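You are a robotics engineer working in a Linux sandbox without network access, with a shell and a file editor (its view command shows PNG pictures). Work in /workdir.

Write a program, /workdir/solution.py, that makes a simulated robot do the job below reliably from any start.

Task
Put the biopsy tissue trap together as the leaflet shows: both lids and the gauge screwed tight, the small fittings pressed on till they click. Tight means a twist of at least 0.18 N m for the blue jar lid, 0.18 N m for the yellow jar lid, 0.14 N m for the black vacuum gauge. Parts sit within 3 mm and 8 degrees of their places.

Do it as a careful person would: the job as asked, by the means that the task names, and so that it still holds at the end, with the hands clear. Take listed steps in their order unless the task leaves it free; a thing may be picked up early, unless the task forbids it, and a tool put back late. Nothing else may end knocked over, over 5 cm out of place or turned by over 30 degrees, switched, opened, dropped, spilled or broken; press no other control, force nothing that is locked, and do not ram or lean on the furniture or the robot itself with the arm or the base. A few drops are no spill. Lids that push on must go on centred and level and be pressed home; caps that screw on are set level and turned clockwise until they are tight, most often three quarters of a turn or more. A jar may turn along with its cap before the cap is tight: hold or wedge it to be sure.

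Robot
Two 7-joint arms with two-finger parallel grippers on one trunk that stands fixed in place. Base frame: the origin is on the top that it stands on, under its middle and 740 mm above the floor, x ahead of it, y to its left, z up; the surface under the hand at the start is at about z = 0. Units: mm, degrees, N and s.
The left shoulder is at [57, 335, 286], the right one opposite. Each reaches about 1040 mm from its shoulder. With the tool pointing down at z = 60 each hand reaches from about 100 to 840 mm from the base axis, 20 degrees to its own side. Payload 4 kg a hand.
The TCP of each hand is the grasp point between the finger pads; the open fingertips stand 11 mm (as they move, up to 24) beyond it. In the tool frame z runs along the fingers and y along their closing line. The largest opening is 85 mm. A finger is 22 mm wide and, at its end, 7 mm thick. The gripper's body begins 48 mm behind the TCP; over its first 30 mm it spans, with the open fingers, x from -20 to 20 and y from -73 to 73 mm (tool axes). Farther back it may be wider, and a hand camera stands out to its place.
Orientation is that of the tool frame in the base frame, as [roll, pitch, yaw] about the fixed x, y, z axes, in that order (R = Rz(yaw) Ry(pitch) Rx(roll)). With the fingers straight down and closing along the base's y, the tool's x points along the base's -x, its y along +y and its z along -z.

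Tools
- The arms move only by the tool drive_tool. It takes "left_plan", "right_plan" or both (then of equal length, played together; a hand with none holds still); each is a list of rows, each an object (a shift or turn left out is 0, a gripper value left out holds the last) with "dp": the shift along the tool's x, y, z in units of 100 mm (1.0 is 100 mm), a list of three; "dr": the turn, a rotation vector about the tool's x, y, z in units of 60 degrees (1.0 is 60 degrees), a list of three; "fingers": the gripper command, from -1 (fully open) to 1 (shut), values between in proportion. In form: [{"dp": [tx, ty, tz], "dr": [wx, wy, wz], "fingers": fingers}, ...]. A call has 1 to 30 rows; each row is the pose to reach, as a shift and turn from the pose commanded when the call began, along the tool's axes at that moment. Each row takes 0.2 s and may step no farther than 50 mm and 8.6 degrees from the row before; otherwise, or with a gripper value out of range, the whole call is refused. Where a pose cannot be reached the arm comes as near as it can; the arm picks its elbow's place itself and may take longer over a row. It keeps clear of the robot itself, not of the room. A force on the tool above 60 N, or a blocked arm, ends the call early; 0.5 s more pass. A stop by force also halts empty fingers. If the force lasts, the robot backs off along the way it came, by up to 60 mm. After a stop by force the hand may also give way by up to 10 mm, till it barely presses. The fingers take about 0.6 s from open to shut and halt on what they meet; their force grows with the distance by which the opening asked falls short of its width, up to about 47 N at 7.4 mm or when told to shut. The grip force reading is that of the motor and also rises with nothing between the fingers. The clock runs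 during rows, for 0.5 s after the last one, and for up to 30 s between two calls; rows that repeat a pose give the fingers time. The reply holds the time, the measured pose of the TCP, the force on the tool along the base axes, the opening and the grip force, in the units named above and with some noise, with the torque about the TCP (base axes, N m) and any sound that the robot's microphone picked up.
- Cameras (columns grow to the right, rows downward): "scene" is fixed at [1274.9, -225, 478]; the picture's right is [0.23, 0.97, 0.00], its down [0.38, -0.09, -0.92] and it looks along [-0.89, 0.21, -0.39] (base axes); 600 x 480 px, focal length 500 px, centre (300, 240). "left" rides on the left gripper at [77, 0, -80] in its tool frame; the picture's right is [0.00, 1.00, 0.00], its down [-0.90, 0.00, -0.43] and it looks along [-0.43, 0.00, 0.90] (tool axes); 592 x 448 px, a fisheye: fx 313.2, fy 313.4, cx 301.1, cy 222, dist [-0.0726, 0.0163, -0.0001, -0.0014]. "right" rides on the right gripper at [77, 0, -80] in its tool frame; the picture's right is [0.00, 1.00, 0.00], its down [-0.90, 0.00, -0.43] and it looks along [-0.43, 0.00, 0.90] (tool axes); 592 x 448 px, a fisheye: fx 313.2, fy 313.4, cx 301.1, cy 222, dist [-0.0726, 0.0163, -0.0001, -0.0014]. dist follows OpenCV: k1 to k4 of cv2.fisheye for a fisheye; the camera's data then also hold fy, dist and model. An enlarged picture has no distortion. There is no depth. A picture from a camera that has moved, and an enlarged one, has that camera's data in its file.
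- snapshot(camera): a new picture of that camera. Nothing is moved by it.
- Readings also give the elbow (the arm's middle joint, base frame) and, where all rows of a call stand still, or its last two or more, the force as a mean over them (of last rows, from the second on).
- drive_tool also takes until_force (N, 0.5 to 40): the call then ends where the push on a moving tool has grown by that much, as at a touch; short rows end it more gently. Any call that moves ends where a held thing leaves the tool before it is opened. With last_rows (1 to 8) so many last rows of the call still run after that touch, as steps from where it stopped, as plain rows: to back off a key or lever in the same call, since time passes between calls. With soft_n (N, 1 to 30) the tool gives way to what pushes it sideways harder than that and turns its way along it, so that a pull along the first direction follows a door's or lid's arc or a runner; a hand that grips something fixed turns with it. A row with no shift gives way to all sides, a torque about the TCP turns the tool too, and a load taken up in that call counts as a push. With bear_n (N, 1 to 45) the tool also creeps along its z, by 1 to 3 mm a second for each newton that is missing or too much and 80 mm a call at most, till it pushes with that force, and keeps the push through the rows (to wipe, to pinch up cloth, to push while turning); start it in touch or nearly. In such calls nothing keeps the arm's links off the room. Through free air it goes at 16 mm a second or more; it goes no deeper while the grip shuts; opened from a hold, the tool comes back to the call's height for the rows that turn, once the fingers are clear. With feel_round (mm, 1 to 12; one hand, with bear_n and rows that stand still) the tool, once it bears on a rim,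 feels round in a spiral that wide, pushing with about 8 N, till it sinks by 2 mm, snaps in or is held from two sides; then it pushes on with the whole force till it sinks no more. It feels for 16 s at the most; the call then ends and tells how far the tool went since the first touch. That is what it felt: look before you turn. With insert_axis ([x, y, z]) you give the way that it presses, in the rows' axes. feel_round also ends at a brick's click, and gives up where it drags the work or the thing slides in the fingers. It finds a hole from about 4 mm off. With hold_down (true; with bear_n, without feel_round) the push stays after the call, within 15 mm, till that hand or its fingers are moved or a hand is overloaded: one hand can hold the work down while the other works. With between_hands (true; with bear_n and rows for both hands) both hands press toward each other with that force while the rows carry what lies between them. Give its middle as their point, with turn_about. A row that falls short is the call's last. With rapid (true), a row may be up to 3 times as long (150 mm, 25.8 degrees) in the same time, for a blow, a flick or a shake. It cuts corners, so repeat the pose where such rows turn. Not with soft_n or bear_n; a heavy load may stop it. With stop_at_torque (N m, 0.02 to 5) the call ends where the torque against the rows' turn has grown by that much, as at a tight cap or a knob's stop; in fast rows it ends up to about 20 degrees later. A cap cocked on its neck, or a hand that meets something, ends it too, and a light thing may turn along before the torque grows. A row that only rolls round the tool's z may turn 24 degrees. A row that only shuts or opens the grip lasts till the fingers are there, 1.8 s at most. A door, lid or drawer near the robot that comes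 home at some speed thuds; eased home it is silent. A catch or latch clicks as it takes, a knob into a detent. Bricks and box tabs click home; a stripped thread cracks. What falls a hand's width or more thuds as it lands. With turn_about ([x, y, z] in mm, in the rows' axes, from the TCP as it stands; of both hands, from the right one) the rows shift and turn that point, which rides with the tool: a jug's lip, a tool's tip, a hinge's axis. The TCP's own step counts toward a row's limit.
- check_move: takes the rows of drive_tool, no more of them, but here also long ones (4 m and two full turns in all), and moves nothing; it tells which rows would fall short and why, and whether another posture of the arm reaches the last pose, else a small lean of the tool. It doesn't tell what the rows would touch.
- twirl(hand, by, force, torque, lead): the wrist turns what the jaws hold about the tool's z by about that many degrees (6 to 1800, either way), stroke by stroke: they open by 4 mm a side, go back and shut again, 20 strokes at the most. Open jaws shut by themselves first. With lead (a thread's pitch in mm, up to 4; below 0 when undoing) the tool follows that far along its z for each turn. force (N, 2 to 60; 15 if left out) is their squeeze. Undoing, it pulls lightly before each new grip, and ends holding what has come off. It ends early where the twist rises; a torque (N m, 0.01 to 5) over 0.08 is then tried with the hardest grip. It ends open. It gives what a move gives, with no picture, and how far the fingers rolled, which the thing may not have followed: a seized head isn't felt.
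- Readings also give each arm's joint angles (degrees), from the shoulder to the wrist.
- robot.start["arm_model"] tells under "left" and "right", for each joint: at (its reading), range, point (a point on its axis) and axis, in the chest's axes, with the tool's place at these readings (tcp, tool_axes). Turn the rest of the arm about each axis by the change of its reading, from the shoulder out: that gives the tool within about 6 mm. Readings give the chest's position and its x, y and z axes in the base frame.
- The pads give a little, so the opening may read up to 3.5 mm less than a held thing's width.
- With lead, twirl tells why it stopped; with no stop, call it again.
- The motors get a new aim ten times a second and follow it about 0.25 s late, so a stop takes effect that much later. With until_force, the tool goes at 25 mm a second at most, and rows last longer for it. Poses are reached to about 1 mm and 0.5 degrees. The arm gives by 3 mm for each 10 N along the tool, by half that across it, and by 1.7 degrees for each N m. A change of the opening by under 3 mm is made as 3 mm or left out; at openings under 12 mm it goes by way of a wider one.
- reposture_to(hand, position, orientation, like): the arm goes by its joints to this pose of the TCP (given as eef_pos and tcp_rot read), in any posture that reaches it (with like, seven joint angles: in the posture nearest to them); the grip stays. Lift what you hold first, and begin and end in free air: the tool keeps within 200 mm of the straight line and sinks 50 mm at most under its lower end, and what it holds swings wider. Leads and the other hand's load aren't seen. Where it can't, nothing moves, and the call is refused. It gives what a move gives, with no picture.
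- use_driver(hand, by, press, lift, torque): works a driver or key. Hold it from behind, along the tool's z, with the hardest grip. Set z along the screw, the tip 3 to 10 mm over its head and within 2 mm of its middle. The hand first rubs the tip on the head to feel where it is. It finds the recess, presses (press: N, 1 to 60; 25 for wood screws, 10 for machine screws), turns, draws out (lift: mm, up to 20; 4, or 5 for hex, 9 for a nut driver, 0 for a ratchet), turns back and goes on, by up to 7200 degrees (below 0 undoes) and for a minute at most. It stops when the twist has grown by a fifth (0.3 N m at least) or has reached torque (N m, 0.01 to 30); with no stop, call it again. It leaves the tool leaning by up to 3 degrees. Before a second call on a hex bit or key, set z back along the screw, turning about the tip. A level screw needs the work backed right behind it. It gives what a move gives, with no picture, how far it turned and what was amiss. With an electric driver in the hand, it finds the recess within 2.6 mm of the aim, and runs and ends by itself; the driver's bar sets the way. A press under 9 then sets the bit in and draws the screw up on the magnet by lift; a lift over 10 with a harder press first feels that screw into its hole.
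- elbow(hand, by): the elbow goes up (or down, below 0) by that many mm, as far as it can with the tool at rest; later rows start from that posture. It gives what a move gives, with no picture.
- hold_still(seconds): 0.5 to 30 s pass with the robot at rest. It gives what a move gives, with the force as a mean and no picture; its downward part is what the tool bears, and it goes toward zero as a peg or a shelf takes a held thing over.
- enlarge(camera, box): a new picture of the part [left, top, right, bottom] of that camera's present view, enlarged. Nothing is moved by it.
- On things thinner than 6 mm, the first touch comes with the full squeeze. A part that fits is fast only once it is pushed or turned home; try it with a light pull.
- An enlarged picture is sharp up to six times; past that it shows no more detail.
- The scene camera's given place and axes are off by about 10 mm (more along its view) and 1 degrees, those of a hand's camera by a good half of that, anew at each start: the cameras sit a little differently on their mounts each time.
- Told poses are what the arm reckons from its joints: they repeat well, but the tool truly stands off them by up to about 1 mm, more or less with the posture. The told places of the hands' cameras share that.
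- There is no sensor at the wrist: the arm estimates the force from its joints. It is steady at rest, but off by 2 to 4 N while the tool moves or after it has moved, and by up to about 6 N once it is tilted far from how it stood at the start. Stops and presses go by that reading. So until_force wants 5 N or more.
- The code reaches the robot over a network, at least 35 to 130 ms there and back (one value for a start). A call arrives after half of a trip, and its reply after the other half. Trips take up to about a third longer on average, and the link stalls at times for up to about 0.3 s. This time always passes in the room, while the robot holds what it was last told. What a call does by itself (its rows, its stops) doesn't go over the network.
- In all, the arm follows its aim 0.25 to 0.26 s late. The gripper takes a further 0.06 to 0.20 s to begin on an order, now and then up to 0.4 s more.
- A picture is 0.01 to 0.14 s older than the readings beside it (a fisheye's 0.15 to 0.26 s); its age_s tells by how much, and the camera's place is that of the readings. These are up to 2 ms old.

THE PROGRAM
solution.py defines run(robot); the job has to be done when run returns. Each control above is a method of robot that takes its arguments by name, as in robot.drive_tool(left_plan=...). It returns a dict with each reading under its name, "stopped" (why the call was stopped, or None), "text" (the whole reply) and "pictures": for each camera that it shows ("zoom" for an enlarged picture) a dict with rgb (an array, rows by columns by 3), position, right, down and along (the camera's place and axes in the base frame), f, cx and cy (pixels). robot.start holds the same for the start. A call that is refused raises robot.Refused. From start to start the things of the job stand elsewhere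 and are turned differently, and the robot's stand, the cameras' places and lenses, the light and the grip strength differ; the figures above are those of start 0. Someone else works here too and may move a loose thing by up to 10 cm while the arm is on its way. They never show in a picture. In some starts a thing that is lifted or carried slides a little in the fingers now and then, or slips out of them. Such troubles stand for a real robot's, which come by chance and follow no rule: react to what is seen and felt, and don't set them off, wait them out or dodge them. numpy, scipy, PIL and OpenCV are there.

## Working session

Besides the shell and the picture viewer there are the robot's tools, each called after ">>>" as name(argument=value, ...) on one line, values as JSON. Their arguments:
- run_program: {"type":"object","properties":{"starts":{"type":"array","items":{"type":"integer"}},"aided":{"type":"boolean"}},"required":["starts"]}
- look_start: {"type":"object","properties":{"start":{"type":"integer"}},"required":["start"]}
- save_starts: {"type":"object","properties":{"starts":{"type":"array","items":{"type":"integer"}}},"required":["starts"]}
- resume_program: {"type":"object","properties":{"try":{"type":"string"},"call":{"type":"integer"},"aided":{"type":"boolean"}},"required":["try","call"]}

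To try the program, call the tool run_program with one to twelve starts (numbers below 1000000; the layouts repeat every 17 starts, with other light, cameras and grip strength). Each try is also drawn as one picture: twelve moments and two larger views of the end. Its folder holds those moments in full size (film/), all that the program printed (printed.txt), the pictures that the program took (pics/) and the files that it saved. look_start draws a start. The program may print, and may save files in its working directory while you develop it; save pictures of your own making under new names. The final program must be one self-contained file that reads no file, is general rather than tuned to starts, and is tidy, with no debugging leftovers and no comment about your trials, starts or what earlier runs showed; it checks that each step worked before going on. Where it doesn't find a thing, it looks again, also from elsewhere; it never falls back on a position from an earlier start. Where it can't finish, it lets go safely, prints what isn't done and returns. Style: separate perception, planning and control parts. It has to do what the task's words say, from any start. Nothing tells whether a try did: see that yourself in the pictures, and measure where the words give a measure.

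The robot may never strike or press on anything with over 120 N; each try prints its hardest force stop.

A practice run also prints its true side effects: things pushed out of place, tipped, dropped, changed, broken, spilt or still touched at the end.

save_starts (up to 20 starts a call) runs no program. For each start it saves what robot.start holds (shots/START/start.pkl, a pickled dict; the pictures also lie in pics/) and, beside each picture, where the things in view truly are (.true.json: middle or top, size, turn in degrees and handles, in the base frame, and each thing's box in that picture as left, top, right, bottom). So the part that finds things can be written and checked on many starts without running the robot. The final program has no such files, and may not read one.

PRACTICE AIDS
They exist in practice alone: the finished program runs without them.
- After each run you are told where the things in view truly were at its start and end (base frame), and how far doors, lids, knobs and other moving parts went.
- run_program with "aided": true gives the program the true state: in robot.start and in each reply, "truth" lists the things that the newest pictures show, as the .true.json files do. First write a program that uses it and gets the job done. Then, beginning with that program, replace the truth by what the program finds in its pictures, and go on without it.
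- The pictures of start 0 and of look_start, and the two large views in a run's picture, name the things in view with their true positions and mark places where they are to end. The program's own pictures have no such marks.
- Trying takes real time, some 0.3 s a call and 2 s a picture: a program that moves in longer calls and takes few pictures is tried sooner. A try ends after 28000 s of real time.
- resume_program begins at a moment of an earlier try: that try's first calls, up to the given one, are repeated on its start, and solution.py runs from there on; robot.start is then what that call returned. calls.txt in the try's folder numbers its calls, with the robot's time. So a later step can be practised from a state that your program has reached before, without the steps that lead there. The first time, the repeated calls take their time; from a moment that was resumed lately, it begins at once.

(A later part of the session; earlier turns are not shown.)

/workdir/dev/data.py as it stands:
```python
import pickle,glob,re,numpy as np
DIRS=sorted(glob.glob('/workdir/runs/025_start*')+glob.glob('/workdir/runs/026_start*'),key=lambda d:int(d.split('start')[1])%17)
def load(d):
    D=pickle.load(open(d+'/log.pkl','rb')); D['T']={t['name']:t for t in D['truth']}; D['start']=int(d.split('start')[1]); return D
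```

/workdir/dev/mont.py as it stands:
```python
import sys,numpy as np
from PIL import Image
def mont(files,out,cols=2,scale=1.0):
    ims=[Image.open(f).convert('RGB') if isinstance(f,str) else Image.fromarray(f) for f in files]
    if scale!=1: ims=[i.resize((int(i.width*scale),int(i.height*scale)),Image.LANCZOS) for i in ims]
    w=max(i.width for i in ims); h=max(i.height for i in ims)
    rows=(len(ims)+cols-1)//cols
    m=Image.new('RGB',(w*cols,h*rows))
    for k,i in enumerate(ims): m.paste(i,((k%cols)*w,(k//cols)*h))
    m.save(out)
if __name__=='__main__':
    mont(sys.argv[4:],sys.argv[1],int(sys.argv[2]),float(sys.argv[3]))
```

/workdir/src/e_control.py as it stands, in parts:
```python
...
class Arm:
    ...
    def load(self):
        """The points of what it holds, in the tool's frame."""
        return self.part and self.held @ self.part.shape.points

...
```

```bash
cd /workdir && sed -n 330,600p src/c_perception.py; cat dev/lib.py
```

```text
    poses = [pose.turned(turn(z=angle), middle) for angle in spread(-twist, twist, stride)]
    return best_of(shape, sweep(shape, poses, pictures, reach, step, 2), pictures,
                   level_slack(5, 3), step * np.array([1.6, 1.2, 0.8, 0.5, 0.3]), step / 3)


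def find_stand(pictures):
    """Finds the empty stand by its blue and its yellow ring; gives (score, pose)."""
    def rings(colour, radius):
        ways = np.arange(-10, 11) * Plan.CELL
        hoop = np.exp(-((np.hypot(ways, ways[:, None]) - radius) / 5) ** 2)
        heat = cv2.filter2D(Plan.share(pictures, [colour], 18), -1, hoop / hoop.sum())
        return Plan.peaks(heat, 2, 40, 4)

    results, yellows = [(0.0, None)], rings("yellow", 22.5)
    for blue in rings("blue", 27.5):
        for yellow in yellows:
            if abs(norm(yellow - blue) - (YELLOW_X - BLUE_X)) < 14:
                between = Pose(turn(z=bearing(yellow - blue)), (*(blue + yellow) / 2, 0))
                guess = between @ Pose(p=(0, -RING_Y, 0))
                results.append(track(EMPTY_STAND, guess, pictures, 9, 8))
    return max(results, key=lambda result: result[0])


def calibrate(camera, pictures, stand, stand_slack):
    """Corrects the camera's mount so that its pictures agree on the stand; gives the stand."""
    marks, sightings = lattice([-80, 80], [-50, 50], [0, 25]), []
    for picture in in_view(STAND, stand, pictures):
        rough = sweep(STAND, [stand], [picture], 24, 3.0)[0][1]
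        pose = refine(STAND, rough, [picture], [5, 5, 12, 1.5, 1.5, 2], (6, 4, 3, 2, 1.2, 0.8, 0.5))
        seen = marks[picture.sees(pose @ marks)]
        if match(STAND, pose, [picture], 1.0)[0] > 0.5 and len(seen) >= 4:
            sightings.append((picture, seen, picture.project(pose @ seen)))
    if not sightings:
        return stand
    slack = np.r_[6, 6, 6, 0.7, 0.7, 0.7, level_slack(stand_slack, stand_slack / 2)]

    def misfit(x):
        gaps = [picture.pixels(picture.told.nudged(x[:6]).inverse @ stand.nudged(x[6:]) @ seen)
                - pixels for picture, seen, pixels in sightings]
        return np.concatenate([*[gap.ravel() for gap in gaps], x / slack])

    x = least_squares(misfit, np.zeros(12), loss="soft_l1").x
    camera.mount = Pose().nudged(x[:6])
    return stand.nudged(x[6:])


def find_table(pictures):
    """The corners of the table's top, as far as the pictures show it."""
    top = (Plan.share(pictures, ["table", "tray"], 0) > 0.4).astype(np.uint8)
    patches = Plan.patches(cv2.morphologyEx(top, cv2.MORPH_OPEN, np.ones((5, 5))))
    cells = np.vstack([patch for patch in patches if len(patch) > 2500] or [Plan.cells])
    return cells[ConvexHull(cells).vertices]


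def find_bulk(pictures):
    """The cells that are off the table or covered by something larger than any part."""
    covered = (Plan.share(pictures, ["table", "tray"], 0) < 0.3).astype(np.uint8)
    bulk = cv2.morphologyEx(covered, cv2.MORPH_OPEN, cv2.getStructuringElement(
        cv2.MORPH_ELLIPSE, (21, 21)))
    for _ in range(12):
        bulk = cv2.dilate(bulk, cv2.getStructuringElement(cv2.MORPH_CROSS, (3, 3))) & covered
    return bulk > 0


def find_trays(pictures, table):
    teal = (Plan.share(pictures, ["tray"], TRAY_FLOOR, table) > 0.45).astype(np.uint8)
    trays = []
    for patch in Plan.patches(cv2.morphologyEx(teal, cv2.MORPH_OPEN, np.ones((4, 4)))):
        if len(patch) * Plan.CELL ** 2 > TRAY_HALF.prod() * 1.5:
            middle, (width, length), angle = cv2.minAreaRect(patch.astype(np.float32))
            guess = Pose(turn(z=angle + 90 * (width > length)), (*middle, 0))
            trays.append(track(TRAY, guess, pictures, 9, 3)[1])
    return trays


def find_leaflet(pictures, within):
    """Finds the leaflet, a large grey thing on the table; gives (score, pose)."""
    heat = (Plan.share(pictures, ["table", "tray"], 0, within) < 0.1) & within
    guesses = []
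    for place in Plan.peaks(heat.astype(np.float32), 70, 150, 2):
        poses = spun(Pose(), (*place, 0), np.arange(0, 360, 5))
        guesses += sweep(LEAFLET, poses, in_view(LEAFLET, poses[0], pictures)[:5], 70, 14.0)
    results = [track(LEAFLET, guess, pictures, 16, 4, step=4.0)
               for _, guess in sorted(guesses, key=lambda entry: -entry[0])[:3]]
    return max(results + [(0.0, None)], key=lambda result: result[0])


def headings_of(part, rest):
    """The turns about the vertical that have to be tried for a part in that rest."""
    if part.round and abs(rest.axis[2]) > 0.99:
        return [0.0]
    full = 180 if rest.tilt < 1 else 360
    return spread(0, full, np.degrees(8.0 / part.shape.radius))


def resting(part, guesses, pictures):
    """The best of some guesses at a loose part, refined; gives (score, pose)."""
    slack = [4, 4, 0.12, 0.1, 0.1, 10] if part.round else [4, 4, 1.5, 2, 2, 5]
    return best_of(part.shape, sorted(guesses, key=lambda entry: -entry[0])[:4], pictures, slack,
                   (3, 2.2, 1.5, 1, 0.7, 0.5), 1.0)


def part_among(part, pictures, places_for, floor):
    """Tries the part in each of its rests at the places that places_for(rest) gives."""
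    results = [(0.0, None)]
    for rests in (part.rests[:1], part.rests[1:]):
        guesses = []
        for rest in rests:
            for place in places_for(rest):
                poses = spun(rest, (*place[:2], floor(place)), headings_of(part, rest))
                views = in_view(part.shape, poses[0], pictures)[:3]
                guesses += sweep(part.shape, poses, views, max(12, 0.4 * part.shape.radius), 3.0, 2)
        results.append(resting(part, guesses, pictures))
        if results[-1][0] > SURE:
            break
    return max(results, key=lambda result: result[0])


def find_part(part, pictures, within, floor):
    """Finds a loose part in some cells of the plan; floor(place) is the height that it lies at."""
    def places_for(rest):
        heat = Plan.share(pictures, [part.colour], (rest @ part.core)[2] + 2, within)
        return Plan.peaks(heat, min(0.35 * part.shape.radius, 12), 16, 20)

    return part_among(part, pictures, places_for, floor)


def find_held(part, tool, held, picture):
    """Finds a part in the fingers, where it may have slid or swung; gives (score, pose)."""
    def fitted(guess, slack):
        pose = refine(part.shape, guess, [picture], slack, axes=tool.R)
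        return match(part.shape, pose, [picture], 0.4)[0], pose

    shifts, guesses = lattice(np.arange(-9, 10, 1.5), [0], np.arange(-3, 13, 1.5)) @ tool.R.T, []
    pads = tool @ (0, 0, 12)
    for swing in range(-24, 25, 6):
        pose = (tool @ held).turned(turn(*swing * tool.R[:, 1]), pads)
        scores = match(part.shape, pose, [picture], 1.0, shifts)
        guesses.append((scores.max(), pose.shifted(shifts[scores.argmax()])))
    firm = fitted(tool @ held, [1.2, 0.4, 0.7, 0.3, 1.0, 0.01 if part.round else 0.5])
    slid = max((fitted(guess, [3, 0.4, 3, 0.5, 5, 0.01 if part.round else 0.5])
                for _, guess in sorted(guesses, key=lambda entry: -entry[0])[:3]),
               key=lambda result: result[0])
    return slid if slid[0] > firm[0] + 0.05 else firm


class Scene:
    """What is known about the things on the table."""

    def __init__(self):
        self.table = np.ones(Plan.size, bool)
        self.heap = np.zeros(Plan.size, bool)  # cells under bulky things of unknown shape
        self.trays, self.stand, self.leaflet = [], None, None
        self.loose = {}    # name: pose in the base frame
        self.mounted = {}  # name: pose in the stand's frame

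    def read_furniture(self, pictures):
        """Finds the table, the trays, the leaflet and other bulky things."""
        self.table, self.leaflet = Plan.under(find_table(pictures), -3), None
        self.heap = np.zeros(Plan.size, bool)
        self.trays = [tray for tray in find_trays(pictures, self.table) if tray]
        score, leaflet = find_leaflet(pictures, self.open_cells())
        self.leaflet = leaflet if score > LIKELY else None
        for picture in pictures:
            picture.screens += self.screens()
        covered = Plan.share(pictures, ["other"], 0) > 0.7
        self.heap = find_bulk(pictures) & covered & ~Plan.grown(~self.open_cells(), 10)

    def read_part(self, part, pictures, near=None, least=LIKELY):
        """Looks for a loose part in the pictures, all over or near a place."""
        within = self.open_cells([part.name] + ["stand"] * (near is not None))
        if near is not None:
            within &= (norm(Plan.cells - near[:2]) < 230).reshape(Plan.size)
        score, pose = find_part(part, pictures, within, self.floor)
        if score > least:
            self.loose[part.name] = pose

    def check_part(self, part, picture, anew):
        """Corrects a loose part's pose, trying all its rests if `anew`; False if it is gone."""
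        pose, views = self.loose[part.name], [picture.behind(self.things([part.name, "trays"]))]
        results = [resting(part, sweep(part.shape, [pose], views, 8, 2.0), views)]
        if anew and (results[0][0] < 0.7 or pose.tilt > 20):
            results.append(part_among(part, views, lambda _: [pose @ part.core], self.floor))
        score, pose = max(results, key=lambda result: result[0])
        if score > LIKELY:
            self.loose[part.name] = pose
        return score > LIKELY

    def check_around(self, place, picture):
        """Looks anew for those loose parts around a place that the picture shows to be gone."""
        for name, pose in list(self.loose.items()):
            shape, view = PARTS[name].shape, picture.behind(self.things([name, "trays"]))
            if (norm(pose.p - place) < 200 and view.sees(pose @ shape.points[::9]).mean() > 0.9
                    and sweep(shape, [pose], [view], 6, 2.0)[0][0] < 0.6 * LIKELY):
                self.read_part(PARTS[name], [picture], pose.p, SURE)

    def check_stand(self, pictures, reach=6.0):
        """Corrects the stand's pose by up to about `reach`; False if it is not there."""
        views = [picture.behind(self.things(["stand", "trays"])) for picture in pictures]
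        guess = track(STAND, self.stand, views, reach, 30, 5.0)[1] if reach > 10 else self.stand
        score, pose = best_of(STAND, sweep(STAND, [guess], views, 6, 2.0), views,
                              level_slack(3, 1.5, 1.0), (3, 2, 1.2, 0.8, 0.5), 1.0)
        if score > LIKELY:
            self.stand = pose
        return score > LIKELY

    def find_mounted(self, part, picture):
        """Finds a part that was put onto the trap, even if it perches; gives (score, pose)."""
        pose, views = self.stand @ self.mounted[part.name], [picture.behind(self.things([part.name]))]
        reaches, twist = (3, 2, 1.2, 0.8, 0.5), 0.01 if part.round else 1.0
        seated = best_of(part.shape, [(0, pose)], views, [1.2, 1.2, 1.5, 1, 1, twist], reaches, 0.7)
        perches = [pose.raised(rise) for rise in np.linspace(0, part.entry - part.seat[2], 3)]
        perched = best_of(part.shape, sweep(part.shape, perches, views, 8, 2.0, 2), views,
                          [4, 4, 4, 8, 8, 5 * twist], reaches, 0.7)
        return perched if perched[0] > seated[0] + 0.15 else seated

    def seat_for(self, part, spin, picture):
        """The pose that a part is to take, lined up with its carriers as the picture shows them."""
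        seat, tops = self.stand @ Pose(spin, part.seat), []
        for name in part.carriers:
            shape, view = PARTS[name].shape, picture.behind(self.things([name]))
            pose = refine(shape, self.stand @ self.mounted[name], [view],
                          [0.6, 0.6, 0.3, 0.3, 0.3, 0.01], (1.5, 1.0, 0.7, 0.5))
            tops.append(pose @ (0, 0, shape.height))
        if len(tops) == 2:
            twist = bearing(self.stand.R.T @ (tops[1] - tops[0]))
            seat = seat.turned(turn(z=twist), seat.p)
        return seat.shifted((np.mean(tops or [seat.p], axis=0) - seat.p) * [1, 1, 0])

    def screens(self):
        return [(LEAFLET.solids[1], self.leaflet)] if self.leaflet else []

    def floor(self, place):
        """The height of what a thing at that place stands on."""
        tops = [(tray, TRAY_HALF, TRAY_FLOOR) for tray in self.trays] + [(self.stand, (100, 66), 6)]
        return max(height * (np.abs(pose.inverse @ [*place[:2], 0])[:2] < half).all()
                   for pose, half, height in tops)

    def open_cells(self, without=()):
        """The cells of the table that nothing known stands on."""
        taken = Plan.grown(self.heap, 5) | (norm(Plan.cells) < 50).reshape(Plan.size)
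        for side in (-1, 1):
            taken |= (norm(Plan.cells - SHOULDER[:2] * [1, side]) < 52).reshape(Plan.size)
        for shape, pose in self.things(["trays", "trunk", *without]):
            taken |= Plan.under(pose @ shape.points, 3)
        return self.table & ~taken

    def things(self, without=()):
        """All known things as (shape, pose), but for those named."""
        named = [("trunk", TRUNK, Pose()), ("stand", STAND, self.stand),
                 ("leaflet", LEAFLET, self.leaflet)]
        named += [("trays", TRAY, tray) for tray in self.trays]
        named += [(name, PARTS[name].shape, pose) for name, pose in self.loose.items()]
        named += [(name, PARTS[name].shape, self.stand @ pose) for name, pose in self.mounted.items()]
        return [(shape, pose) for name, shape, pose in named if pose and name not in without]

    def points(self, without=()):
        """Points all over the known things; bulky things of unknown shape count as mounds."""
        inward = cv2.distanceTransform((self.heap | ~self.table).astype(np.uint8), cv2.DIST_L2, 3)
        cells, tops = Plan.cells[self.heap.ravel()], 15 + 2 * Plan.CELL * inward[self.heap]
        mound = [np.c_[cells, share * np.minimum(tops, 130)] for share in (0.3, 0.65, 1.0)]
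        return np.vstack(mound + [pose @ shape.points for shape, pose in self.things(without)])
import glob,sys,time,pickle,json
sys.path.insert(0,'/workdir/dev')
for f in sorted(glob.glob('/workdir/src/[a-y]_*.py')): exec(compile(open(f).read(),f,'exec'))
from data import DIRS,load
from mont import mont
np.set_printoptions(precision=2,suppress=True,linewidth=200)
def overlay(pic,items,up=1,col=(255,0,255)):
    im=cv2.resize(np.ascontiguousarray(pic.rgb),None,fx=up,fy=up,interpolation=cv2.INTER_CUBIC)
    for shape,pose in items:
        pts,_,_=seen_outline(shape,pose,pic,max(.5,3/up/pic.scale(pose.p)))
        for u in ((pic.project(pose@pts)+.5)*up).astype(int):
            if 0<=u[0]<im.shape[1] and 0<=u[1]<im.shape[0]: im[u[1],u[0]]=col
    return im
def truth_of(T,name):
    c=[t for n,t in T.items() if all(w in n for w in name.split()) and not(name=='float' and 'cage' in n)]
    return c[0] if c else None
def survey(d):
    """pictures of a logged survey, mounts fitted to the true stand"""
    D=load(d); cams={h:Camera() for h in('left','right')}
    P=[Picture(l['pic'],cams[l['hand']]) for l in D['log']]
    for p in P:
        if p.bend is not None: p.screens.append((Block((-500,500),(12,500),(50,60)),p.told))
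    t=D['T']['trap stand']; R=turn(z=t['yaw']); S=Pose(R,[*t['centre'][:2],0])
    for h,c in cams.items():
        Q=[p for p in P if p.camera is c and p.bend is None]; c.balance(Q); Q=in_view(STAND,S,Q)
        calibrate(c,Q,S,.01)
        D['q'+h]=match(STAND,S,Q,1)[0]
    return D,P,S,cams
def scene_of(start):
    d=pickle.load(open(f'/workdir/dev/scenes/scene{start}.pkl','rb')); sc=Scene(); sc.table=d['table']; sc.heap=d['heap']
    sc.trays=[Pose(*t) for t in d['trays']]; sc.stand=Pose(*d['stand']); sc.leaflet=Pose(*d['leaflet']); sc.loose={n:Pose(*q) for n,q in d['loose'].items()}
    return sc
STARTS=[int(d.split('start')[1]) for d in DIRS]
def plot_scene(sc,out,centre=None,half=450,extra=(),size=800):
    im=np.full((size,size,3),255,np.uint8); c=np.array([420,0.]) if centre is None else np.array(centre[:2]); k=size/2/half
    uv=lambda P: np.c_[size/2-(P[:,1]-c[1])*k,size/2-(P[:,0]-c[0])*k].astype(int)
    for u in uv(Plan.cells[~sc.table.ravel()]): cv2.circle(im,tuple(map(int,u)),1,(220,220,220),-1)
    P=sc.points(); P=P[np.argsort(P[:,2])]; col=cv2.applyColorMap(np.uint8(np.clip(P[:,2]/100,0,1)*255)[:,None],cv2.COLORMAP_JET)[:,0]
    for u,q in zip(uv(P),col): cv2.circle(im,tuple(map(int,u)),1,tuple(map(int,q)),-1)
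    for sp in extra:
        for u,r in zip(uv(sp[:,:3]),sp[:,3]): cv2.circle(im,tuple(map(int,u)),int(r*k),(0,0,0),1)
    cv2.imwrite(out,im)
```

```bash
cd /workdir && ls runs | tail -8; ls runs/029_start20 | grep -v "^o0" ; cat runs/029_start20/printed.txt | head -40; awk -F'[][ ]+' '$2>=385 && $2<=412' runs/029_start20/log.txt | cut -c1-260; sed -n 395,405p runs/029_start20/calls.txt | cut -c1-200
```

```text
028_start0
028_start2
028_start20
028_start26
029_start0
029_start2
029_start20
029_start28
calls.txt
film
film.png
log.txt
pics
printed.txt
solution.py
state_00.pkl
state_01.pkl
state_02.pkl
state_03.pkl
state_04.pkl
state_05.pkl
state_06.pkl
state_07.pkl
state_08.pkl
state_09.pkl
state_10.pkl
state_11.pkl
Trying again: the right hand fell short of its goal.
   at call 192
Trying again: the blue lid is not in its place.
   at call 195
[204 354] read_part blue lid [ 705.8 -128.     4. ] [666.2 -83.6   4. ] err [ 0.2  0.4 -0.5] tilt 0.0/0
Trying again: the right hand was stopped on its way: stopped in row 18 (right hand): the arm was blocked (upper arm on something outside); the commanded pose is now the measured one.
   at call 403
Trying again: the stand is not in its place.
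   at call 597
Trying again: the stand is not in its place.
   at call 602
Trying again: the stand is not in its place.
   at call 607
Trying again: the stand is not in its place.
   at call 612
Trying again: the stand is not in its place.
   at call 617
Trying again: the stand is not in its place.
   at call 622
Trying again: the stand is not in its place.
   at call 627
[634 1102] END undone ['hose barb', 'regulator knob', 'silencer'] real 1432
[385 674]     l 4 {'bear_n': 15} [540.1  64.9 147.7] F [-2.3  0.5 16.2] Mz 0.0 op 0.0
[386 676]     l 4 {'bear_n': 25} [540.7  64.  147. ] F [-1.6  0.3 24.4] Mz -0.05 op 0.0
[387 677]     l 4 {'bear_n': 35} [540.4  64.7 146.4] F [-5.   1.3 34. ] Mz 0.0 op 0.0 heard: snap
[388 678]     l 3  [537.7  66.  168.7] F [-0.1 -1.6 -0.8] Mz -0.1 op 0.0
[388 678] ===== air filter real 832
[389 684]     l 23  [359.5 400.9 378.5] F [ 1.4  0.3 -1.2] Mz -0.11 op 0.0
[390 690]     r 30  [276.4 247.3 132.1] F [-0.7 -0.8 -0.5] Mz 0.03 op 55.8
[391 692]     r 3  [275.9 247.  131.3] F [-0.9 -0.1 -0.5] Mz 0.07 op 55.8
[392 692] check_part air filter True 0.70 moved [-3.8 -0.5  0.1] err [-0.4  0.2  0. ] tilt 90.0/90
[393 692] take air filter right yaw -82 lean 32 op 49 then 0
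[394 701]     r 30  [269.6 277.6  96.6] F [-0.4 -1.   0. ] Mz 0.28 op 49.0
[395 704]     r 11  [265.5 286.2  79.3] F [-0.3 -0.7 -0.7] Mz 0.06 op 49.0
[396 704] check_part air filter True 0.47 moved [ 1.  -0.3  0.1] err [ 0.5 -0.1  0.2] tilt 90.0/90
[397 705]     r 2  [266.9 285.2  79.6] F [ 0.3 -1.5 -1.7] Mz 0.26 op 49.0
[398 707]     r 10 {'until_force': 10} [264.8 298.5  35.1] F [-0.1 -0.8 -0.9] Mz 0.29 op 49.0
[399 708]     r 2  [265.  298.6  35.6] F [-0.1 -0.8 -0.8] Mz 0.28 op 49.0
[399 708] centre 1 [-0.2, 0.54, -0.0] rot [-0.1 -0.1  0.1]
[400 710]     r 2  [265.9 298.5  35.6] F [ 0.1 -1.6 -0.9] Mz 0.16 op 35.4
[401 712]     r 4  [265.5 298.2  60.5] F [-1.8 -0.6 -2.2] Mz 0.09 op 35.4
[402 718]     r 30  [322.4 256.1  97.9] F [-0.2 -1.2 -0.6] Mz 0.17 op 35.4
[403 723]     r 21  [359.5 230.   82.5] F [-1.3 -1.4 -1. ] Mz 0.17 op 35.4 the right upper arm leant on something, up to 39 N hardest press of base, trunk or arm so far: 64 N stops so far: 1 stopped in row 18 (right hand): the arm was blocked (upper arm on som
[403 723] TROUBLE the right hand was stopped on its way: stopped in row 18 (right hand): the arm was blocked (upper arm on something outside); the commanded pose is now the measured one
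[404 725]     r 6  [372.4 217.  195.8] F [-2.3 -2.   0.1] Mz 0.02 op 35.4 hardest press of base, trunk or arm so far: 64 N stops so far: 1
[405 729]     r 16  [473.3 -25.5 154.8] F [-1.6 -1.4 -1.4] Mz 0.14 op 35.4 hardest press of base, trunk or arm so far: 64 N stops so far: 1
[408 732] held air filter 0.72 foot [-16.   -0.7  25.8] moved [ 0.5 -0.7 -0.6] rot [0.1 0.1 0. ] err [ 0.3 -0.6  1.3] tilt 0.2/0
[408 732] check_stand True 0.83 [489.1  52.6  -0.1] yaw -130.9 moved [ 0.8  0.4 -0.2]
[408 732] seat air filter [-0.4 -0.3  0. ]
[409 734]     r 7  [493.   -7.9 126.3] F [-1.4 -1.6  0.1] Mz -0.15 op 35.4 hardest press of base, trunk or arm so far: 64 N stops so far: 1
[410 735]     r 2  [493.4  -8.  115. ] F [-1.7 -2.  -0.1] Mz 0.09 op 35.4 hardest press of base, trunk or arm so far: 64 N stops so far: 1
[410 735] centre 1 [0.21, 0.03, -0.24] rot [ 0.1  0.  -0.2]
[411 737]     r 5 {'until_force': 7} [493.5  -7.2 105.3] F [-2.  -0.8  4.2] Mz 0.1 op 35.4 hardest press of base, trunk or arm so far: 64 N stops so far: 1
[411 737] insert air filter True foot-seat [0.3 0.8 2.1] F [-2.  -0.8  4.2]
[412 739]     r 2  [493.5  -7.2 105.4] F [-1.6  0.1 -1.2] Mz 0.07 op 56.1 hardest press of base, trunk or arm so far: 64 N stops so far: 1
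395 703.6 s drive_tool
396 703.7 s enlarge
397 704.8 s drive_tool
398 707.3 s drive_tool
399 708.3 s drive_tool
400 710.1 s drive_tool
401 711.5 s drive_tool
402 718.3 s drive_tool
403 723.2 s drive_tool
404 725.1 s drive_tool
405 729.0 s drive_tool
```

View /workdir/start0/pics/000_scene.png

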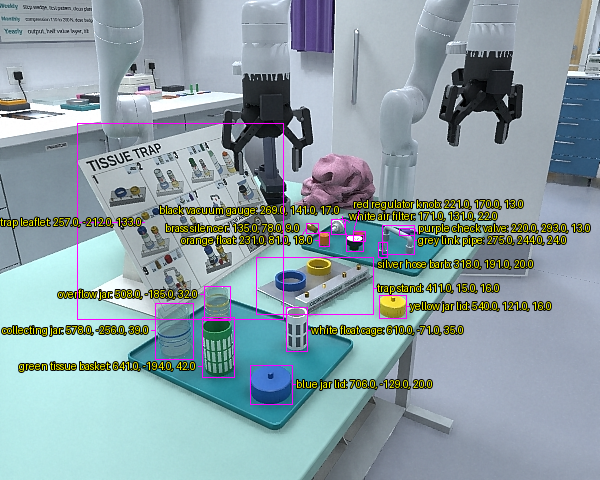

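View /workdir/runs/029_start20/film.png

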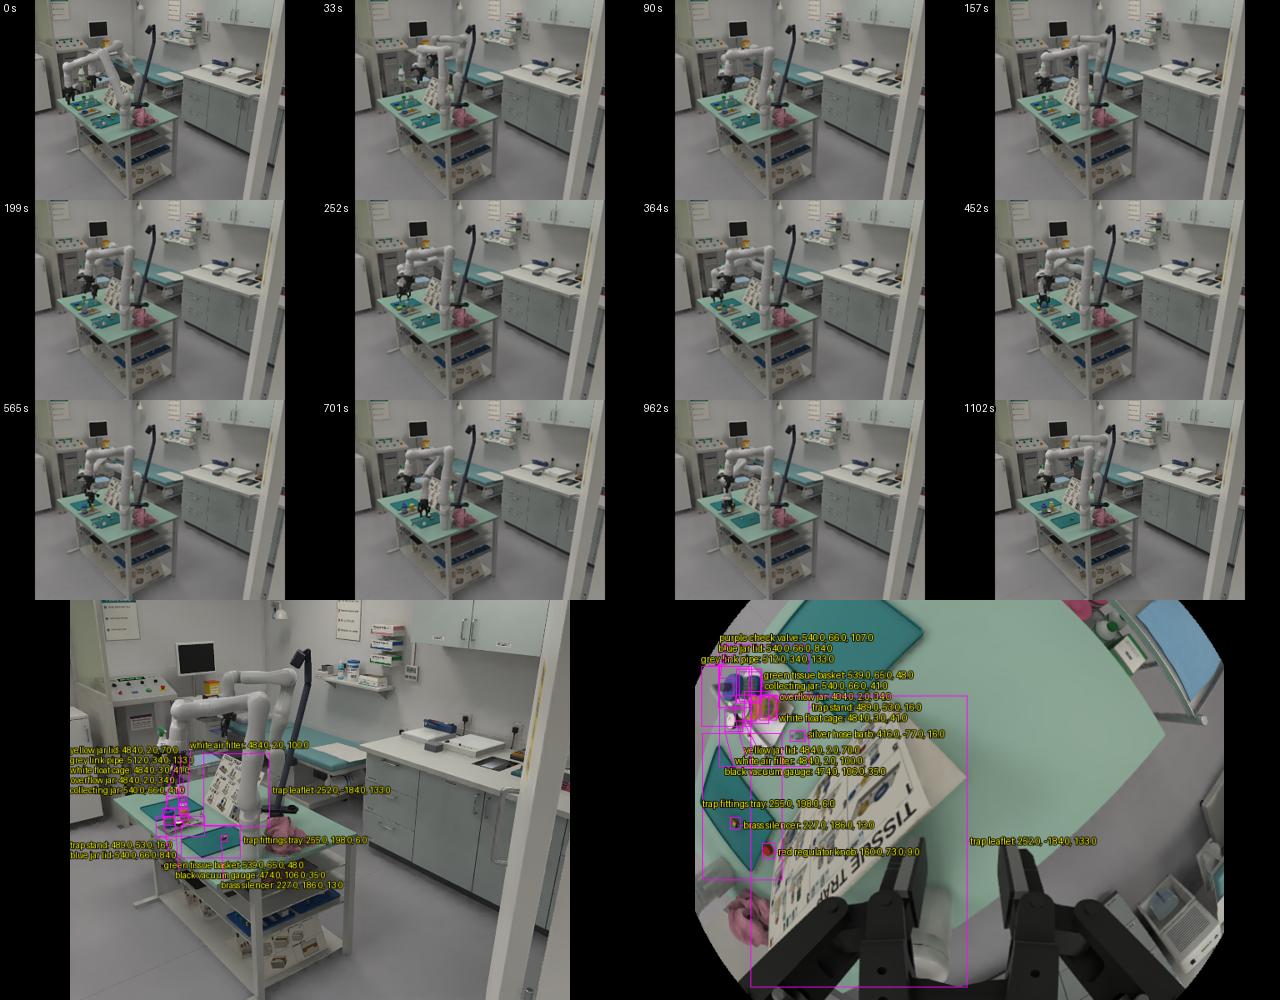

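```bash
cd /workdir && grep -h -i -n "leant\|blocked\|hardest\|touched\|brush" runs/029_start*/log.txt | grep -v "stops so far: 1$" | cut -c1-330 | head -20; ls runs/029_start20/pics | head -20; python3 - <<'E'
import pickle
d=pickle.load(open('/workdir/runs/029_start20/state_08.pkl','rb'))
import numpy as np
np.set_printoptions(precision=2,suppress=True,linewidth=200)
print(d['start']['arm_model'])
print(d['scene']['leaflet'])
E
```

```text
387:[364 688]     r 11  [498.6  84.1  57.3] F [1.9 0.8 0.9] Mz -0.1 op 0.0 the right upper arm leant on something, up to 38 N hardest press of base, trunk or arm so far: 37 N stopped in row 11 (right hand): the held thing left the tool; the commanded pose is now the measured one
389:[365 690]     r 8  [485.9  97.3 196.2] F [ 2.3  1.1 -1.4] Mz -0.26 op 0.0 the right upper arm leant on something, up to 33 N hardest press of base, trunk or arm so far: 37 N
390:[366 697]     r 30  [506.5  86.5 274. ] F [0.  0.8 1. ] Mz 0.11 op 85.1 hardest press of base, trunk or arm so far: 37 N
391:[367 700]     r 9  [510.6  83.8 279.3] F [ 0.6  1.1 -0.4] Mz 0.27 op 85.1 hardest press of base, trunk or arm so far: 37 N
392:[371 705]     r 23  [523.9  69.2 278.8] F [-0.5  1.2  0.7] Mz 0.15 op 85.1 hardest press of base, trunk or arm so far: 37 N
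394:[375 712]     r 26  [ 357.8 -400.3  378.2] F [1.6 2.1 0.1] Mz 0.26 op 85.1 hardest press of base, trunk or arm so far: 37 N
395:[376 718]     l 21  [481.4 148.8 118.5] F [-1.7 -0.9  0.5] Mz -0.06 op 38.0 hardest press of base, trunk or arm so far: 37 N
398:[379 722]     l 13  [555.3 138.5  58.1] F [-2.8  0.6 -1.2] Mz 0.0 op 37.5 hardest press of base, trunk or arm so far: 37 N
400:[381 724]     l 2  [555.4 138.4  58.4] F [-2.8  0.5 -1.2] Mz -0.01 op 38.0 hardest press of base, trunk or arm so far: 37 N
401:[382 726]     l 7 {'until_force': 10} [545.4 140.6  27.3] F [-2.1 -0.4 -2.5] Mz -0.16 op 38.0 hardest press of base, trunk or arm so far: 37 N
402:[383 727]     l 2  [545.5 140.4  28. ] F [-2.  -0.3 -2.5] Mz -0.14 op 38.0 hardest press of base, trunk or arm so far: 37 N
404:[384 728]     l 2  [545.5 140.4  27.9] F [-2.  -0.3 -2.4] Mz -0.14 op 17.9 hardest press of base, trunk or arm so far: 37 N
405:[385 730]     l 4  [545.3 140.7  53.3] F [-1.7  0.9 -2.2] Mz -0.35 op 17.9 hardest press of base, trunk or arm so far: 37 N
406:[386 737]     l 30  [595.6  59.1  54.6] F [ 0.5 -0.9 -4.3] Mz -0.5 op 17.9 hardest press of base, trunk or arm so far: 37 N
407:[387 738]     l 3  [595.7  59.2  54.6] F [ 0.6 -1.1 -4.3] Mz -0.54 op 17.9 hardest press of base, trunk or arm so far: 37 N
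409:[390 742]     l 4  [596.   58.1  28.4] F [ 0.4 -1.9 -1.8] Mz -0.46 op 17.9 hardest press of base, trunk or arm so far: 37 N
410:[391 743]     l 4 {'until_force': 6} [596.3  58.   24.7] F [-0.1 -1.5  2.6] Mz -0.29 op 17.9 hardest press of base, trunk or arm so far: 37 N
411:[392 745]     l 2  [596.4  58.2  24.7] F [-0.4 -1.6 -2. ] Mz -0.26 op 34.5 hardest press of base, trunk or arm so far: 37 N
412:[393 747]     l 5  [610.2  76.9  68.5] F [ 0.   0.6 -3.4] Mz -0.39 op 34.5 hardest press of base, trunk or arm so far: 37 N
413:[394 754]     l 30  [537.1  47.1 124.6] F [ 0.8 -0.7 -1.4] Mz -0.19 op 38.4 hardest press of base, trunk or arm so far: 37 N
000_left.json
000_left.png
000_right.json
000_right.png
000_scene.json
000_scene.png
008_zoom.json
008_zoom.png
009_zoom.json
009_zoom.png
010_left.json
010_left.png
013_zoom.json
013_zoom.png
014_zoom.json
014_zoom.png
015_left.json
015_left.png
017_zoom.json
017_zoom.png
{'left': {'at': [19.87, 25.88, 42.74, 87.35, -17.97, 73.8, -154.92], 'range': [[-175.0, 175.0], [-126.0, 126.0], [-175.0, 175.0], [2.0, 145.0], [-175.0, 175.0], [-117.0, 117.0], [-175.0, 175.0]], 'point': [[60.0, 330.0, -128.3], [61.8, 335.1, 0.0], [150.3, 309.8, 189.3], [238.8, 272.9, 376.7], [422.2, 351.8, 316.8], [514.5, 394.7, 287.2], [514.6, 394.6, 119.8]], 'axis': [[0.0, 0.0, -1.0], [0.3399, 0.9404, 0.0], [0.4104, -0.1484, 0.8997], [-0.3245, 0.8983, 0.2962], [0.8703, 0.4062, -0.2786], [-0.423, 0.9061, -0.0002], [0.0004, 0.0, -1.0]], 'slides': [False, False, False, False, False, False, False], 'tcp': [514.7, 394.6, -22.3], 'tool_axes': [[-1.0, 0.0009, -0.0004], [0.0009, 1.0, 0.0], [0.0004, 0.0, -1.0]]}, 'right': {'at': [32.39, 29.56, -8.11, 79.13, 4.2, 71.6, 139.24], 'range': [[-175.0, 175.0], [-126.0, 126.0], [-175.0, 175.0], [2.0, 145.0], [-175.0, 175.0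], [-117.0, 117.0], [-175.0, 175.0]], 'point': [[60.0, -330.0, -128.3], [62.9, -334.5, 0.0], [153.9, -284.3, 183.0], [237.6, -223.8, 366.5], [383.3, -89.7, 301.1], [459.3, -23.9, 267.7], [459.1, -23.8, 100.2]], 'axis': [[0.0, 0.0, 1.0], [-0.5357, 0.8444, 0.0], [-0.4167, -0.2643, -0.8698], [-0.6339, 0.7703, 0.0696], [-0.7185, -0.6198, 0.3157], [-0.6532, 0.7572, 0.0001], [0.0, -0.0001, 1.0]], 'slides': [False, False, False, False, False, False, False], 'tcp': [459.1, -23.8, -41.8], 'tool_axes': [[-1.0, -0.0004, 0.0], [-0.0004, 1.0, 0.0001], [0.0, 0.0001, -1.0]]}}
('Pose', array([[-0.69, -0.72,  0.  ],
       [ 0.72, -0.69,  0.  ],
       [-0.  ,  0.  ,  1.  ]]), array([ 250.84, -185.96,    0.  ]))
```

```bash
cd /workdir && for s in 0 20; do echo "== $s"; grep -v "^\[[0-9 ]*\]     " runs/029_start$s/log.txt | sed -n '/===== vacuum gauge/,$p' | cut -c1-200 | head -48; done; ls runs/029_start0 | grep -i "barb"
```

```text
== 0
[517 954] ===== vacuum gauge real 1167
[520 963] check_part vacuum gauge True 0.99 moved [0.  0.4 0.1] err [0.6 0.7 0.1] tilt 0.0/0
[521 963] take vacuum gauge right yaw 0 lean 0 op 58 None
[523 966] check_part vacuum gauge True 0.98 moved [-0.6 -0.   0.1] err [0.1 0.7 0.2] tilt 0.1/0
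[526 970] centre 1 [0.01, 0.05, -0.02] rot [ 0.2  0.2 -0. ]
[531 977] held vacuum gauge 0.79 foot [ 0.4  0.2 34. ] moved [0.3 0.2 0.2] rot [ 0.2  0.1 -0. ] err [0.9 0.6 0.1] tilt 0.1/1
[531 977] check_stand True 0.76 [411.4  15.6  -1. ] yaw 123.6 moved [-0.9  0.5  0.9]
[531 977] seat vacuum gauge [ 0.  0. -0.]
[535 982] centre 3 [-0.21, -0.12, 0.25] rot [-0.2  0.   0.1]
[536 984] insert vacuum gauge True foot-seat [ 0.5 -0.1  4.7] F [-1.4 -0.7  7.2]
[541 990] check_stand True 0.88 [411.7  15.8   0. ] yaw 123.5 moved [0.4 0.2 1. ]
[541 990] mounted vacuum gauge 1.00 [-0.  -0.1  3. ] err [0.7 0.2 0. ] tilt 0.3/0
[550 1008] stroke vacuum gauge 105 at 10: 105 False
[557 1021] stroke vacuum gauge 105 at 10: 105 False
[564 1033] stroke vacuum gauge 105 at 10: 105 False
[571 1046] stroke vacuum gauge 105 at 10: 105 False
[578 1060] stroke vacuum gauge 105 at 10: 105 False
[585 1073] stroke vacuum gauge 105 at 10: 105 False
[592 1086] stroke vacuum gauge 105 at 10: 105 False
[599 1099] stroke vacuum gauge 105 at 10: 105 False
[606 1112] stroke vacuum gauge 105 at 10: 105 False
[613 1124] stroke vacuum gauge 86 at 10: 86 False
[620 1138] stroke vacuum gauge 80 at 10: 54 True
[627 1148] stroke vacuum gauge 80 at 10: 7 True
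[634 1157] stroke vacuum gauge 80 at 10: 2 True
[639 1164] check_stand True 0.87 [412.1  15.7   0.3] yaw 123.5 moved [ 0.3 -0.1  0.3]
[639 1164] mounted vacuum gauge 1.00 [-0.1 -0.1 -0.3] err [1.  0.1 0. ] tilt 0.3/0
[639 1164] ===== hose barb real 1519
[642 1172] check_part hose barb True 0.79 moved [0.5 0.4 0. ] err [1.3 0.  0. ] tilt 0.0/0
[643 1172] take hose barb right yaw 0 lean 0 op 38 None
[645 1175] check_part hose barb True 0.65 moved [-0.4  0.4  0. ] err [0.9 0.4 0.1] tilt 0.0/0
[648 1180] centre 1 [0.29, 0.11, -0.01] rot [0.1 0.  0.1]
[653 1187] held hose barb 0.45 foot [ 0.1 -0.3 26.9] moved [ 0.4 -0.3 -0.3] rot [ 0.1  0.2 -0. ] err [ 1.3 -0.1  0.5] tilt 0.3/0
[653 1187] check_stand False 0.76 [412.1  15.7   0.3] yaw 123.5 moved [0. 0. 0.]
[655 1190] check_stand True 0.82 [412.1  15.8   0.3] yaw 123.3 moved [ 0.1  0.1 -0. ]
[655 1190] TROUBLE the stand is not in its place
[658 1196] held hose barb 0.40 foot [ 0.2 -0.2 26.8] moved [ 0.1  0.1 -0.1] rot [ 0.1  0.  -0. ] err [ 1.2 -0.6  0.3] tilt 0.2/0
[658 1196] check_stand False 0.77 [412.1  15.8   0.3] yaw 123.3 moved [0. 0. 0.]
[660 1200] check_stand True 0.82 [412.2  15.5   0.2] yaw 123.3 moved [ 0.1 -0.3 -0. ]
[660 1200] TROUBLE the stand is not in its place
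[663 1206] held hose barb 0.42 foot [-0.1 -0.2 26.5] moved [-0.4  0.1 -0.3] rot [ 0.1 -0.  -0. ] err [ 0.4 -0.6  0.7] tilt 0.2/0
[663 1206] check_stand False 0.79 [412.2  15.5   0.2] yaw 123.3 moved [0. 0. 0.]
[665 1209] check_stand True 0.81 [412.2  15.6   0.2] yaw 123.3 moved [-0.   0.1 -0. ]
[665 1209] TROUBLE the stand is not in its place
[668 1215] held hose barb 0.42 foot [-0.  -0.2 26.6] moved [ 0.1 -0.1  0.1] rot [ 0.  -0.1 -0. ] err [ 1.1 -0.4  0.8] tilt 0.0/0
[668 1215] check_stand False 0.78 [412.2  15.6   0.2] yaw 123.3 moved [0. 0. 0.]
[670 1218] check_stand True 0.82 [412.2  15.6   0.2] yaw 123.3 moved [ 0. -0. -0.]
[670 1218] TROUBLE the stand is not in its place
== 20
[443 783] ===== vacuum gauge real 944
[445 789] check_part vacuum gauge True 0.99 moved [0.3 0.3 0.1] err [0.  1.  0.1] tilt 0.0/0
[446 789] take vacuum gauge right yaw 0 lean 0 op 58 None
[448 792] check_part vacuum gauge True 0.98 moved [-1.1  0.2  0.2] err [-1.   1.2  0.3] tilt 0.1/0
[451 795] centre 1 [0.35, 0.43, 0.17] rot [ 0.1 -0.1  0.2]
[456 802] held vacuum gauge 0.87 foot [ 0.2 -0.7 33.1] moved [ 0.  -0.7 -0.2] rot [-0.2 -0.7 -0. ] err [-0.7  0.6  0.8] tilt 0.9/0
[456 802] check_stand True 0.82 [489.1  53.7   0.3] yaw -130.7 moved [0.4 0.4 0.8]
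[456 802] seat vacuum gauge [ 0. -0.  0.]
[462 809] centre 5 [-0.13, -0.03, 0.35] rot [-0.1 -0.  -0.2]
[463 811] insert vacuum gauge True foot-seat [-0.7  0.3  3.1] F [-0.6 -1.  -0.2]
[468 816] check_stand True 0.89 [489.4  53.3  -0.1] yaw -130.7 moved [ 0.4 -0.4 -0.3]
[468 816] mounted vacuum gauge 0.98 [ 0.1 -0.4  3.8] err [-0.2  0.3  0.7] tilt 0.3/0
[478 837] stroke vacuum gauge 85 at 10: 85 False
[485 850] stroke vacuum gauge 85 at 10: 85 False
[492 860] stroke vacuum gauge 85 at 10: 85 False
[499 872] stroke vacuum gauge 85 at 10: 85 False
[506 883] stroke vacuum gauge 85 at 10: 85 False
[513 895] stroke vacuum gauge 85 at 10: 85 False
[520 907] stroke vacuum gauge 85 at 10: 85 False
[527 918] stroke vacuum gauge 85 at 10: 84 False
[534 929] stroke vacuum gauge 85 at 10: 85 False
[541 942] stroke vacuum gauge 85 at 10: 85 False
[548 953] stroke vacuum gauge 85 at 10: 85 False
[555 964] stroke vacuum gauge 85 at 10: 85 False
[562 978] stroke vacuum gauge 80 at 10: 61 True
[569 986] stroke vacuum gauge 80 at 10: 2 True
[576 995] stroke vacuum gauge 80 at 10: 3 True
[581 1001] check_stand True 0.79 [489.3  53.3   0.3] yaw -130.8 moved [-0.1 -0.1  0.3]
[581 1001] mounted vacuum gauge 0.97 [ 0.  -0.1  0.5] err [-0.   0.1  0.8] tilt 0.6/0
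[581 1001] ===== hose barb real 1302
[584 1011] check_part hose barb True 0.79 moved [0.2 0.3 0. ] err [0.4 0.7 0. ] tilt 0.0/0
[585 1011] take hose barb right yaw 0 lean 0 op 38 None
[587 1013] check_part hose barb True 0.62 moved [-0.5 -0.2  0. ] err [-0.1  0.5  0. ] tilt 0.0/0
[590 1018] centre 1 [-0.38, 0.04, 0.31] rot [-0.   0.1  0.2]
[595 1025] held hose barb 0.51 foot [ 0.4 -0.2 26.8] moved [-0.1 -0.2 -0.6] rot [-0.   0.5 -0. ] err [-0.5  0.3 -0.1] tilt 0.6/0
[595 1025] check_stand False 0.73 [489.3  53.3   0.3] yaw -130.8 moved [0. 0. 0.]
[597 1029] check_stand True 0.82 [489.2  53.7   0.3] yaw -130.9 moved [-0.1  0.4 -0. ]
[597 1029] TROUBLE the stand is not in its place
[600 1034] held hose barb 0.50 foot [ 0.6 -0.4 26.8] moved [ 0.2 -0.2  0. ] rot [ 0.1  0.1 -0. ] err [-0.2  0.   0.5] tilt 0.4/0
[600 1034] check_stand False 0.73 [489.2  53.7   0.3] yaw -130.9 moved [0. 0. 0.]
[602 1038] check_stand True 0.83 [489.2  53.6   0.3] yaw -130.9 moved [ 0. -0. -0.]
[602 1038] TROUBLE the stand is not in its place
[605 1044] held hose barb 0.51 foot [ 0.1 -0.6 26.7] moved [-0.5 -0.2 -0.1] rot [ 0.1  0.1 -0. ] err [-0.4  0.1 -0.1] tilt 0.5/0
[605 1044] check_stand False 0.72 [489.2  53.6   0.3] yaw -130.9 moved [0. 0. 0.]
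[607 1047] check_stand True 0.84 [489.   53.6   0.2] yaw -131.0 moved [-0.2 -0.  -0. ]
[607 1047] TROUBLE the stand is not in its place
[610 1053] held hose barb 0.45 foot [ 0.3 -0.8 26.8] moved [ 0.1 -0.2  0.1] rot [ 0.  0. -0.] err [-1. -0. -0.] tilt 0.5/0
[610 1053] check_stand False 0.71 [489.   53.6   0.2] yaw -131.0 moved [0. 0. 0.]
o0642_look_hose_barb.jpg
o0645_look_hose_barb.jpg
o0653_held_hose_barb.jpg
o0658_held_hose_barb.jpg
o0663_held_hose_barb.jpg
o0668_held_hose_barb.jpg
o0673_held_hose_barb.jpg
o0678_held_hose_barb.jpg
o0683_held_hose_barb.jpg
o0687_held_hose_barb.jpg
```

```bash
cd /workdir && ls runs/029_start0/pics | awk -F_ '$1>=650 && $1<=656' ; ls runs/029_start28 | grep silencer; grep -v "^\[[0-9 ]*\]     " runs/029_start28/log.txt | sed -n '/===== silencer/,$p' | cut -c1-200 | head -14; python3 dev/mont.py /tmp/m.png 2 1.0 runs/029_start0/o0653_held_hose_barb.jpg runs/029_start0/pics/653_right.png $(ls runs/029_start28/o07*_look_silencer.jpg | head -2)
```

```text
o0709_look_silencer.jpg
o0712_look_silencer.jpg
o0724_look_silencer.jpg
o0727_look_silencer.jpg
o0739_look_silencer.jpg
o0742_look_silencer.jpg
o0754_look_silencer.jpg
o0757_look_silencer.jpg
o0769_look_silencer.jpg
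o0772_look_silencer.jpg
o0784_look_silencer.jpg
o0787_look_silencer.jpg
o0799_look_silencer.jpg
o0802_look_silencer.jpg
[707 1151] ===== silencer real 1484
[709 1157] check_part silencer True 0.72 moved [-0.8 -0.3  0. ] err [-0.4  0.8 -0.4] tilt 96.1/96
[710 1157] take silencer right yaw 92 lean 14 op 38 then 96
[712 1162] check_part silencer False 0.80 moved [0. 0. 0.] err [-0.4  0.8 -0.4] tilt 96.1/96
[712 1162] TROUBLE the silencer is not in its place
[721 1172] read_part silencer [61.  80.7 10.1] [61.1 80.5 10.1] err [-0.   0.7 -0.4] tilt 96.1/96
[724 1184] check_part silencer True 0.72 moved [-0.1 -0.2  0. ] err [-0.4  0.5 -0.4] tilt 96.1/96
[725 1184] take silencer right yaw 92 lean 14 op 38 then 96
[727 1190] check_part silencer False 0.81 moved [0. 0. 0.] err [-0.4  0.5 -0.4] tilt 96.1/96
[727 1190] TROUBLE the silencer is not in its place
[736 1200] read_part silencer [61.  80.4 10.1] [61.2 80.2 10.1] err [-0.1  0.3 -0.4] tilt 96.1/96
[739 1212] check_part silencer True 0.71 moved [-0.   0.1  0. ] err [-0.2  0.4 -0.4] tilt 96.1/96
[740 1212] take silencer right yaw 92 lean 14 op 38 then 96
[742 1218] check_part silencer False 0.80 moved [0. 0. 0.] err [-0.2  0.4 -0.4] tilt 96.1/96Traceback (most recent call last):
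  File "/workdir/dev/mont.py", line 12, in <module>
    mont(sys.argv[4:],sys.argv[1],int(sys.argv[2]),float(sys.argv[3]))
    ~~~~^^^^^^^^^^^^^^^^^^^^^^^^^^^^^^^^^^^^^^^^^^^^^^^^^^^^^^^^^^^^^^
  File "/workdir/dev/mont.py", line 4, in mont
    ims=[Image.open(f).convert('RGB') if isinstance(f,str) else Image.fromarray(f) for f in files]
         ~~~~~~~~~~^^^
    fp = builtins.open(filename, "rb")
FileNotFoundError: [Errno 2] No such file or directory: 'runs/029_start0/pics/653_right.png'
```

```bash
cd /workdir && ls runs/029_start0/pics | tail -5; ls runs/029_start0/pics | wc -l; python3 dev/mont.py /tmp/m.png 3 0.8 runs/029_start0/o0653_held_hose_barb.jpg runs/029_start28/o0709_look_silencer.jpg runs/029_start28/o0712_look_silencer.jpg
```

```text
734_right.png
736_right.json
736_right.png
738_zoom.json
738_zoom.png
356
```

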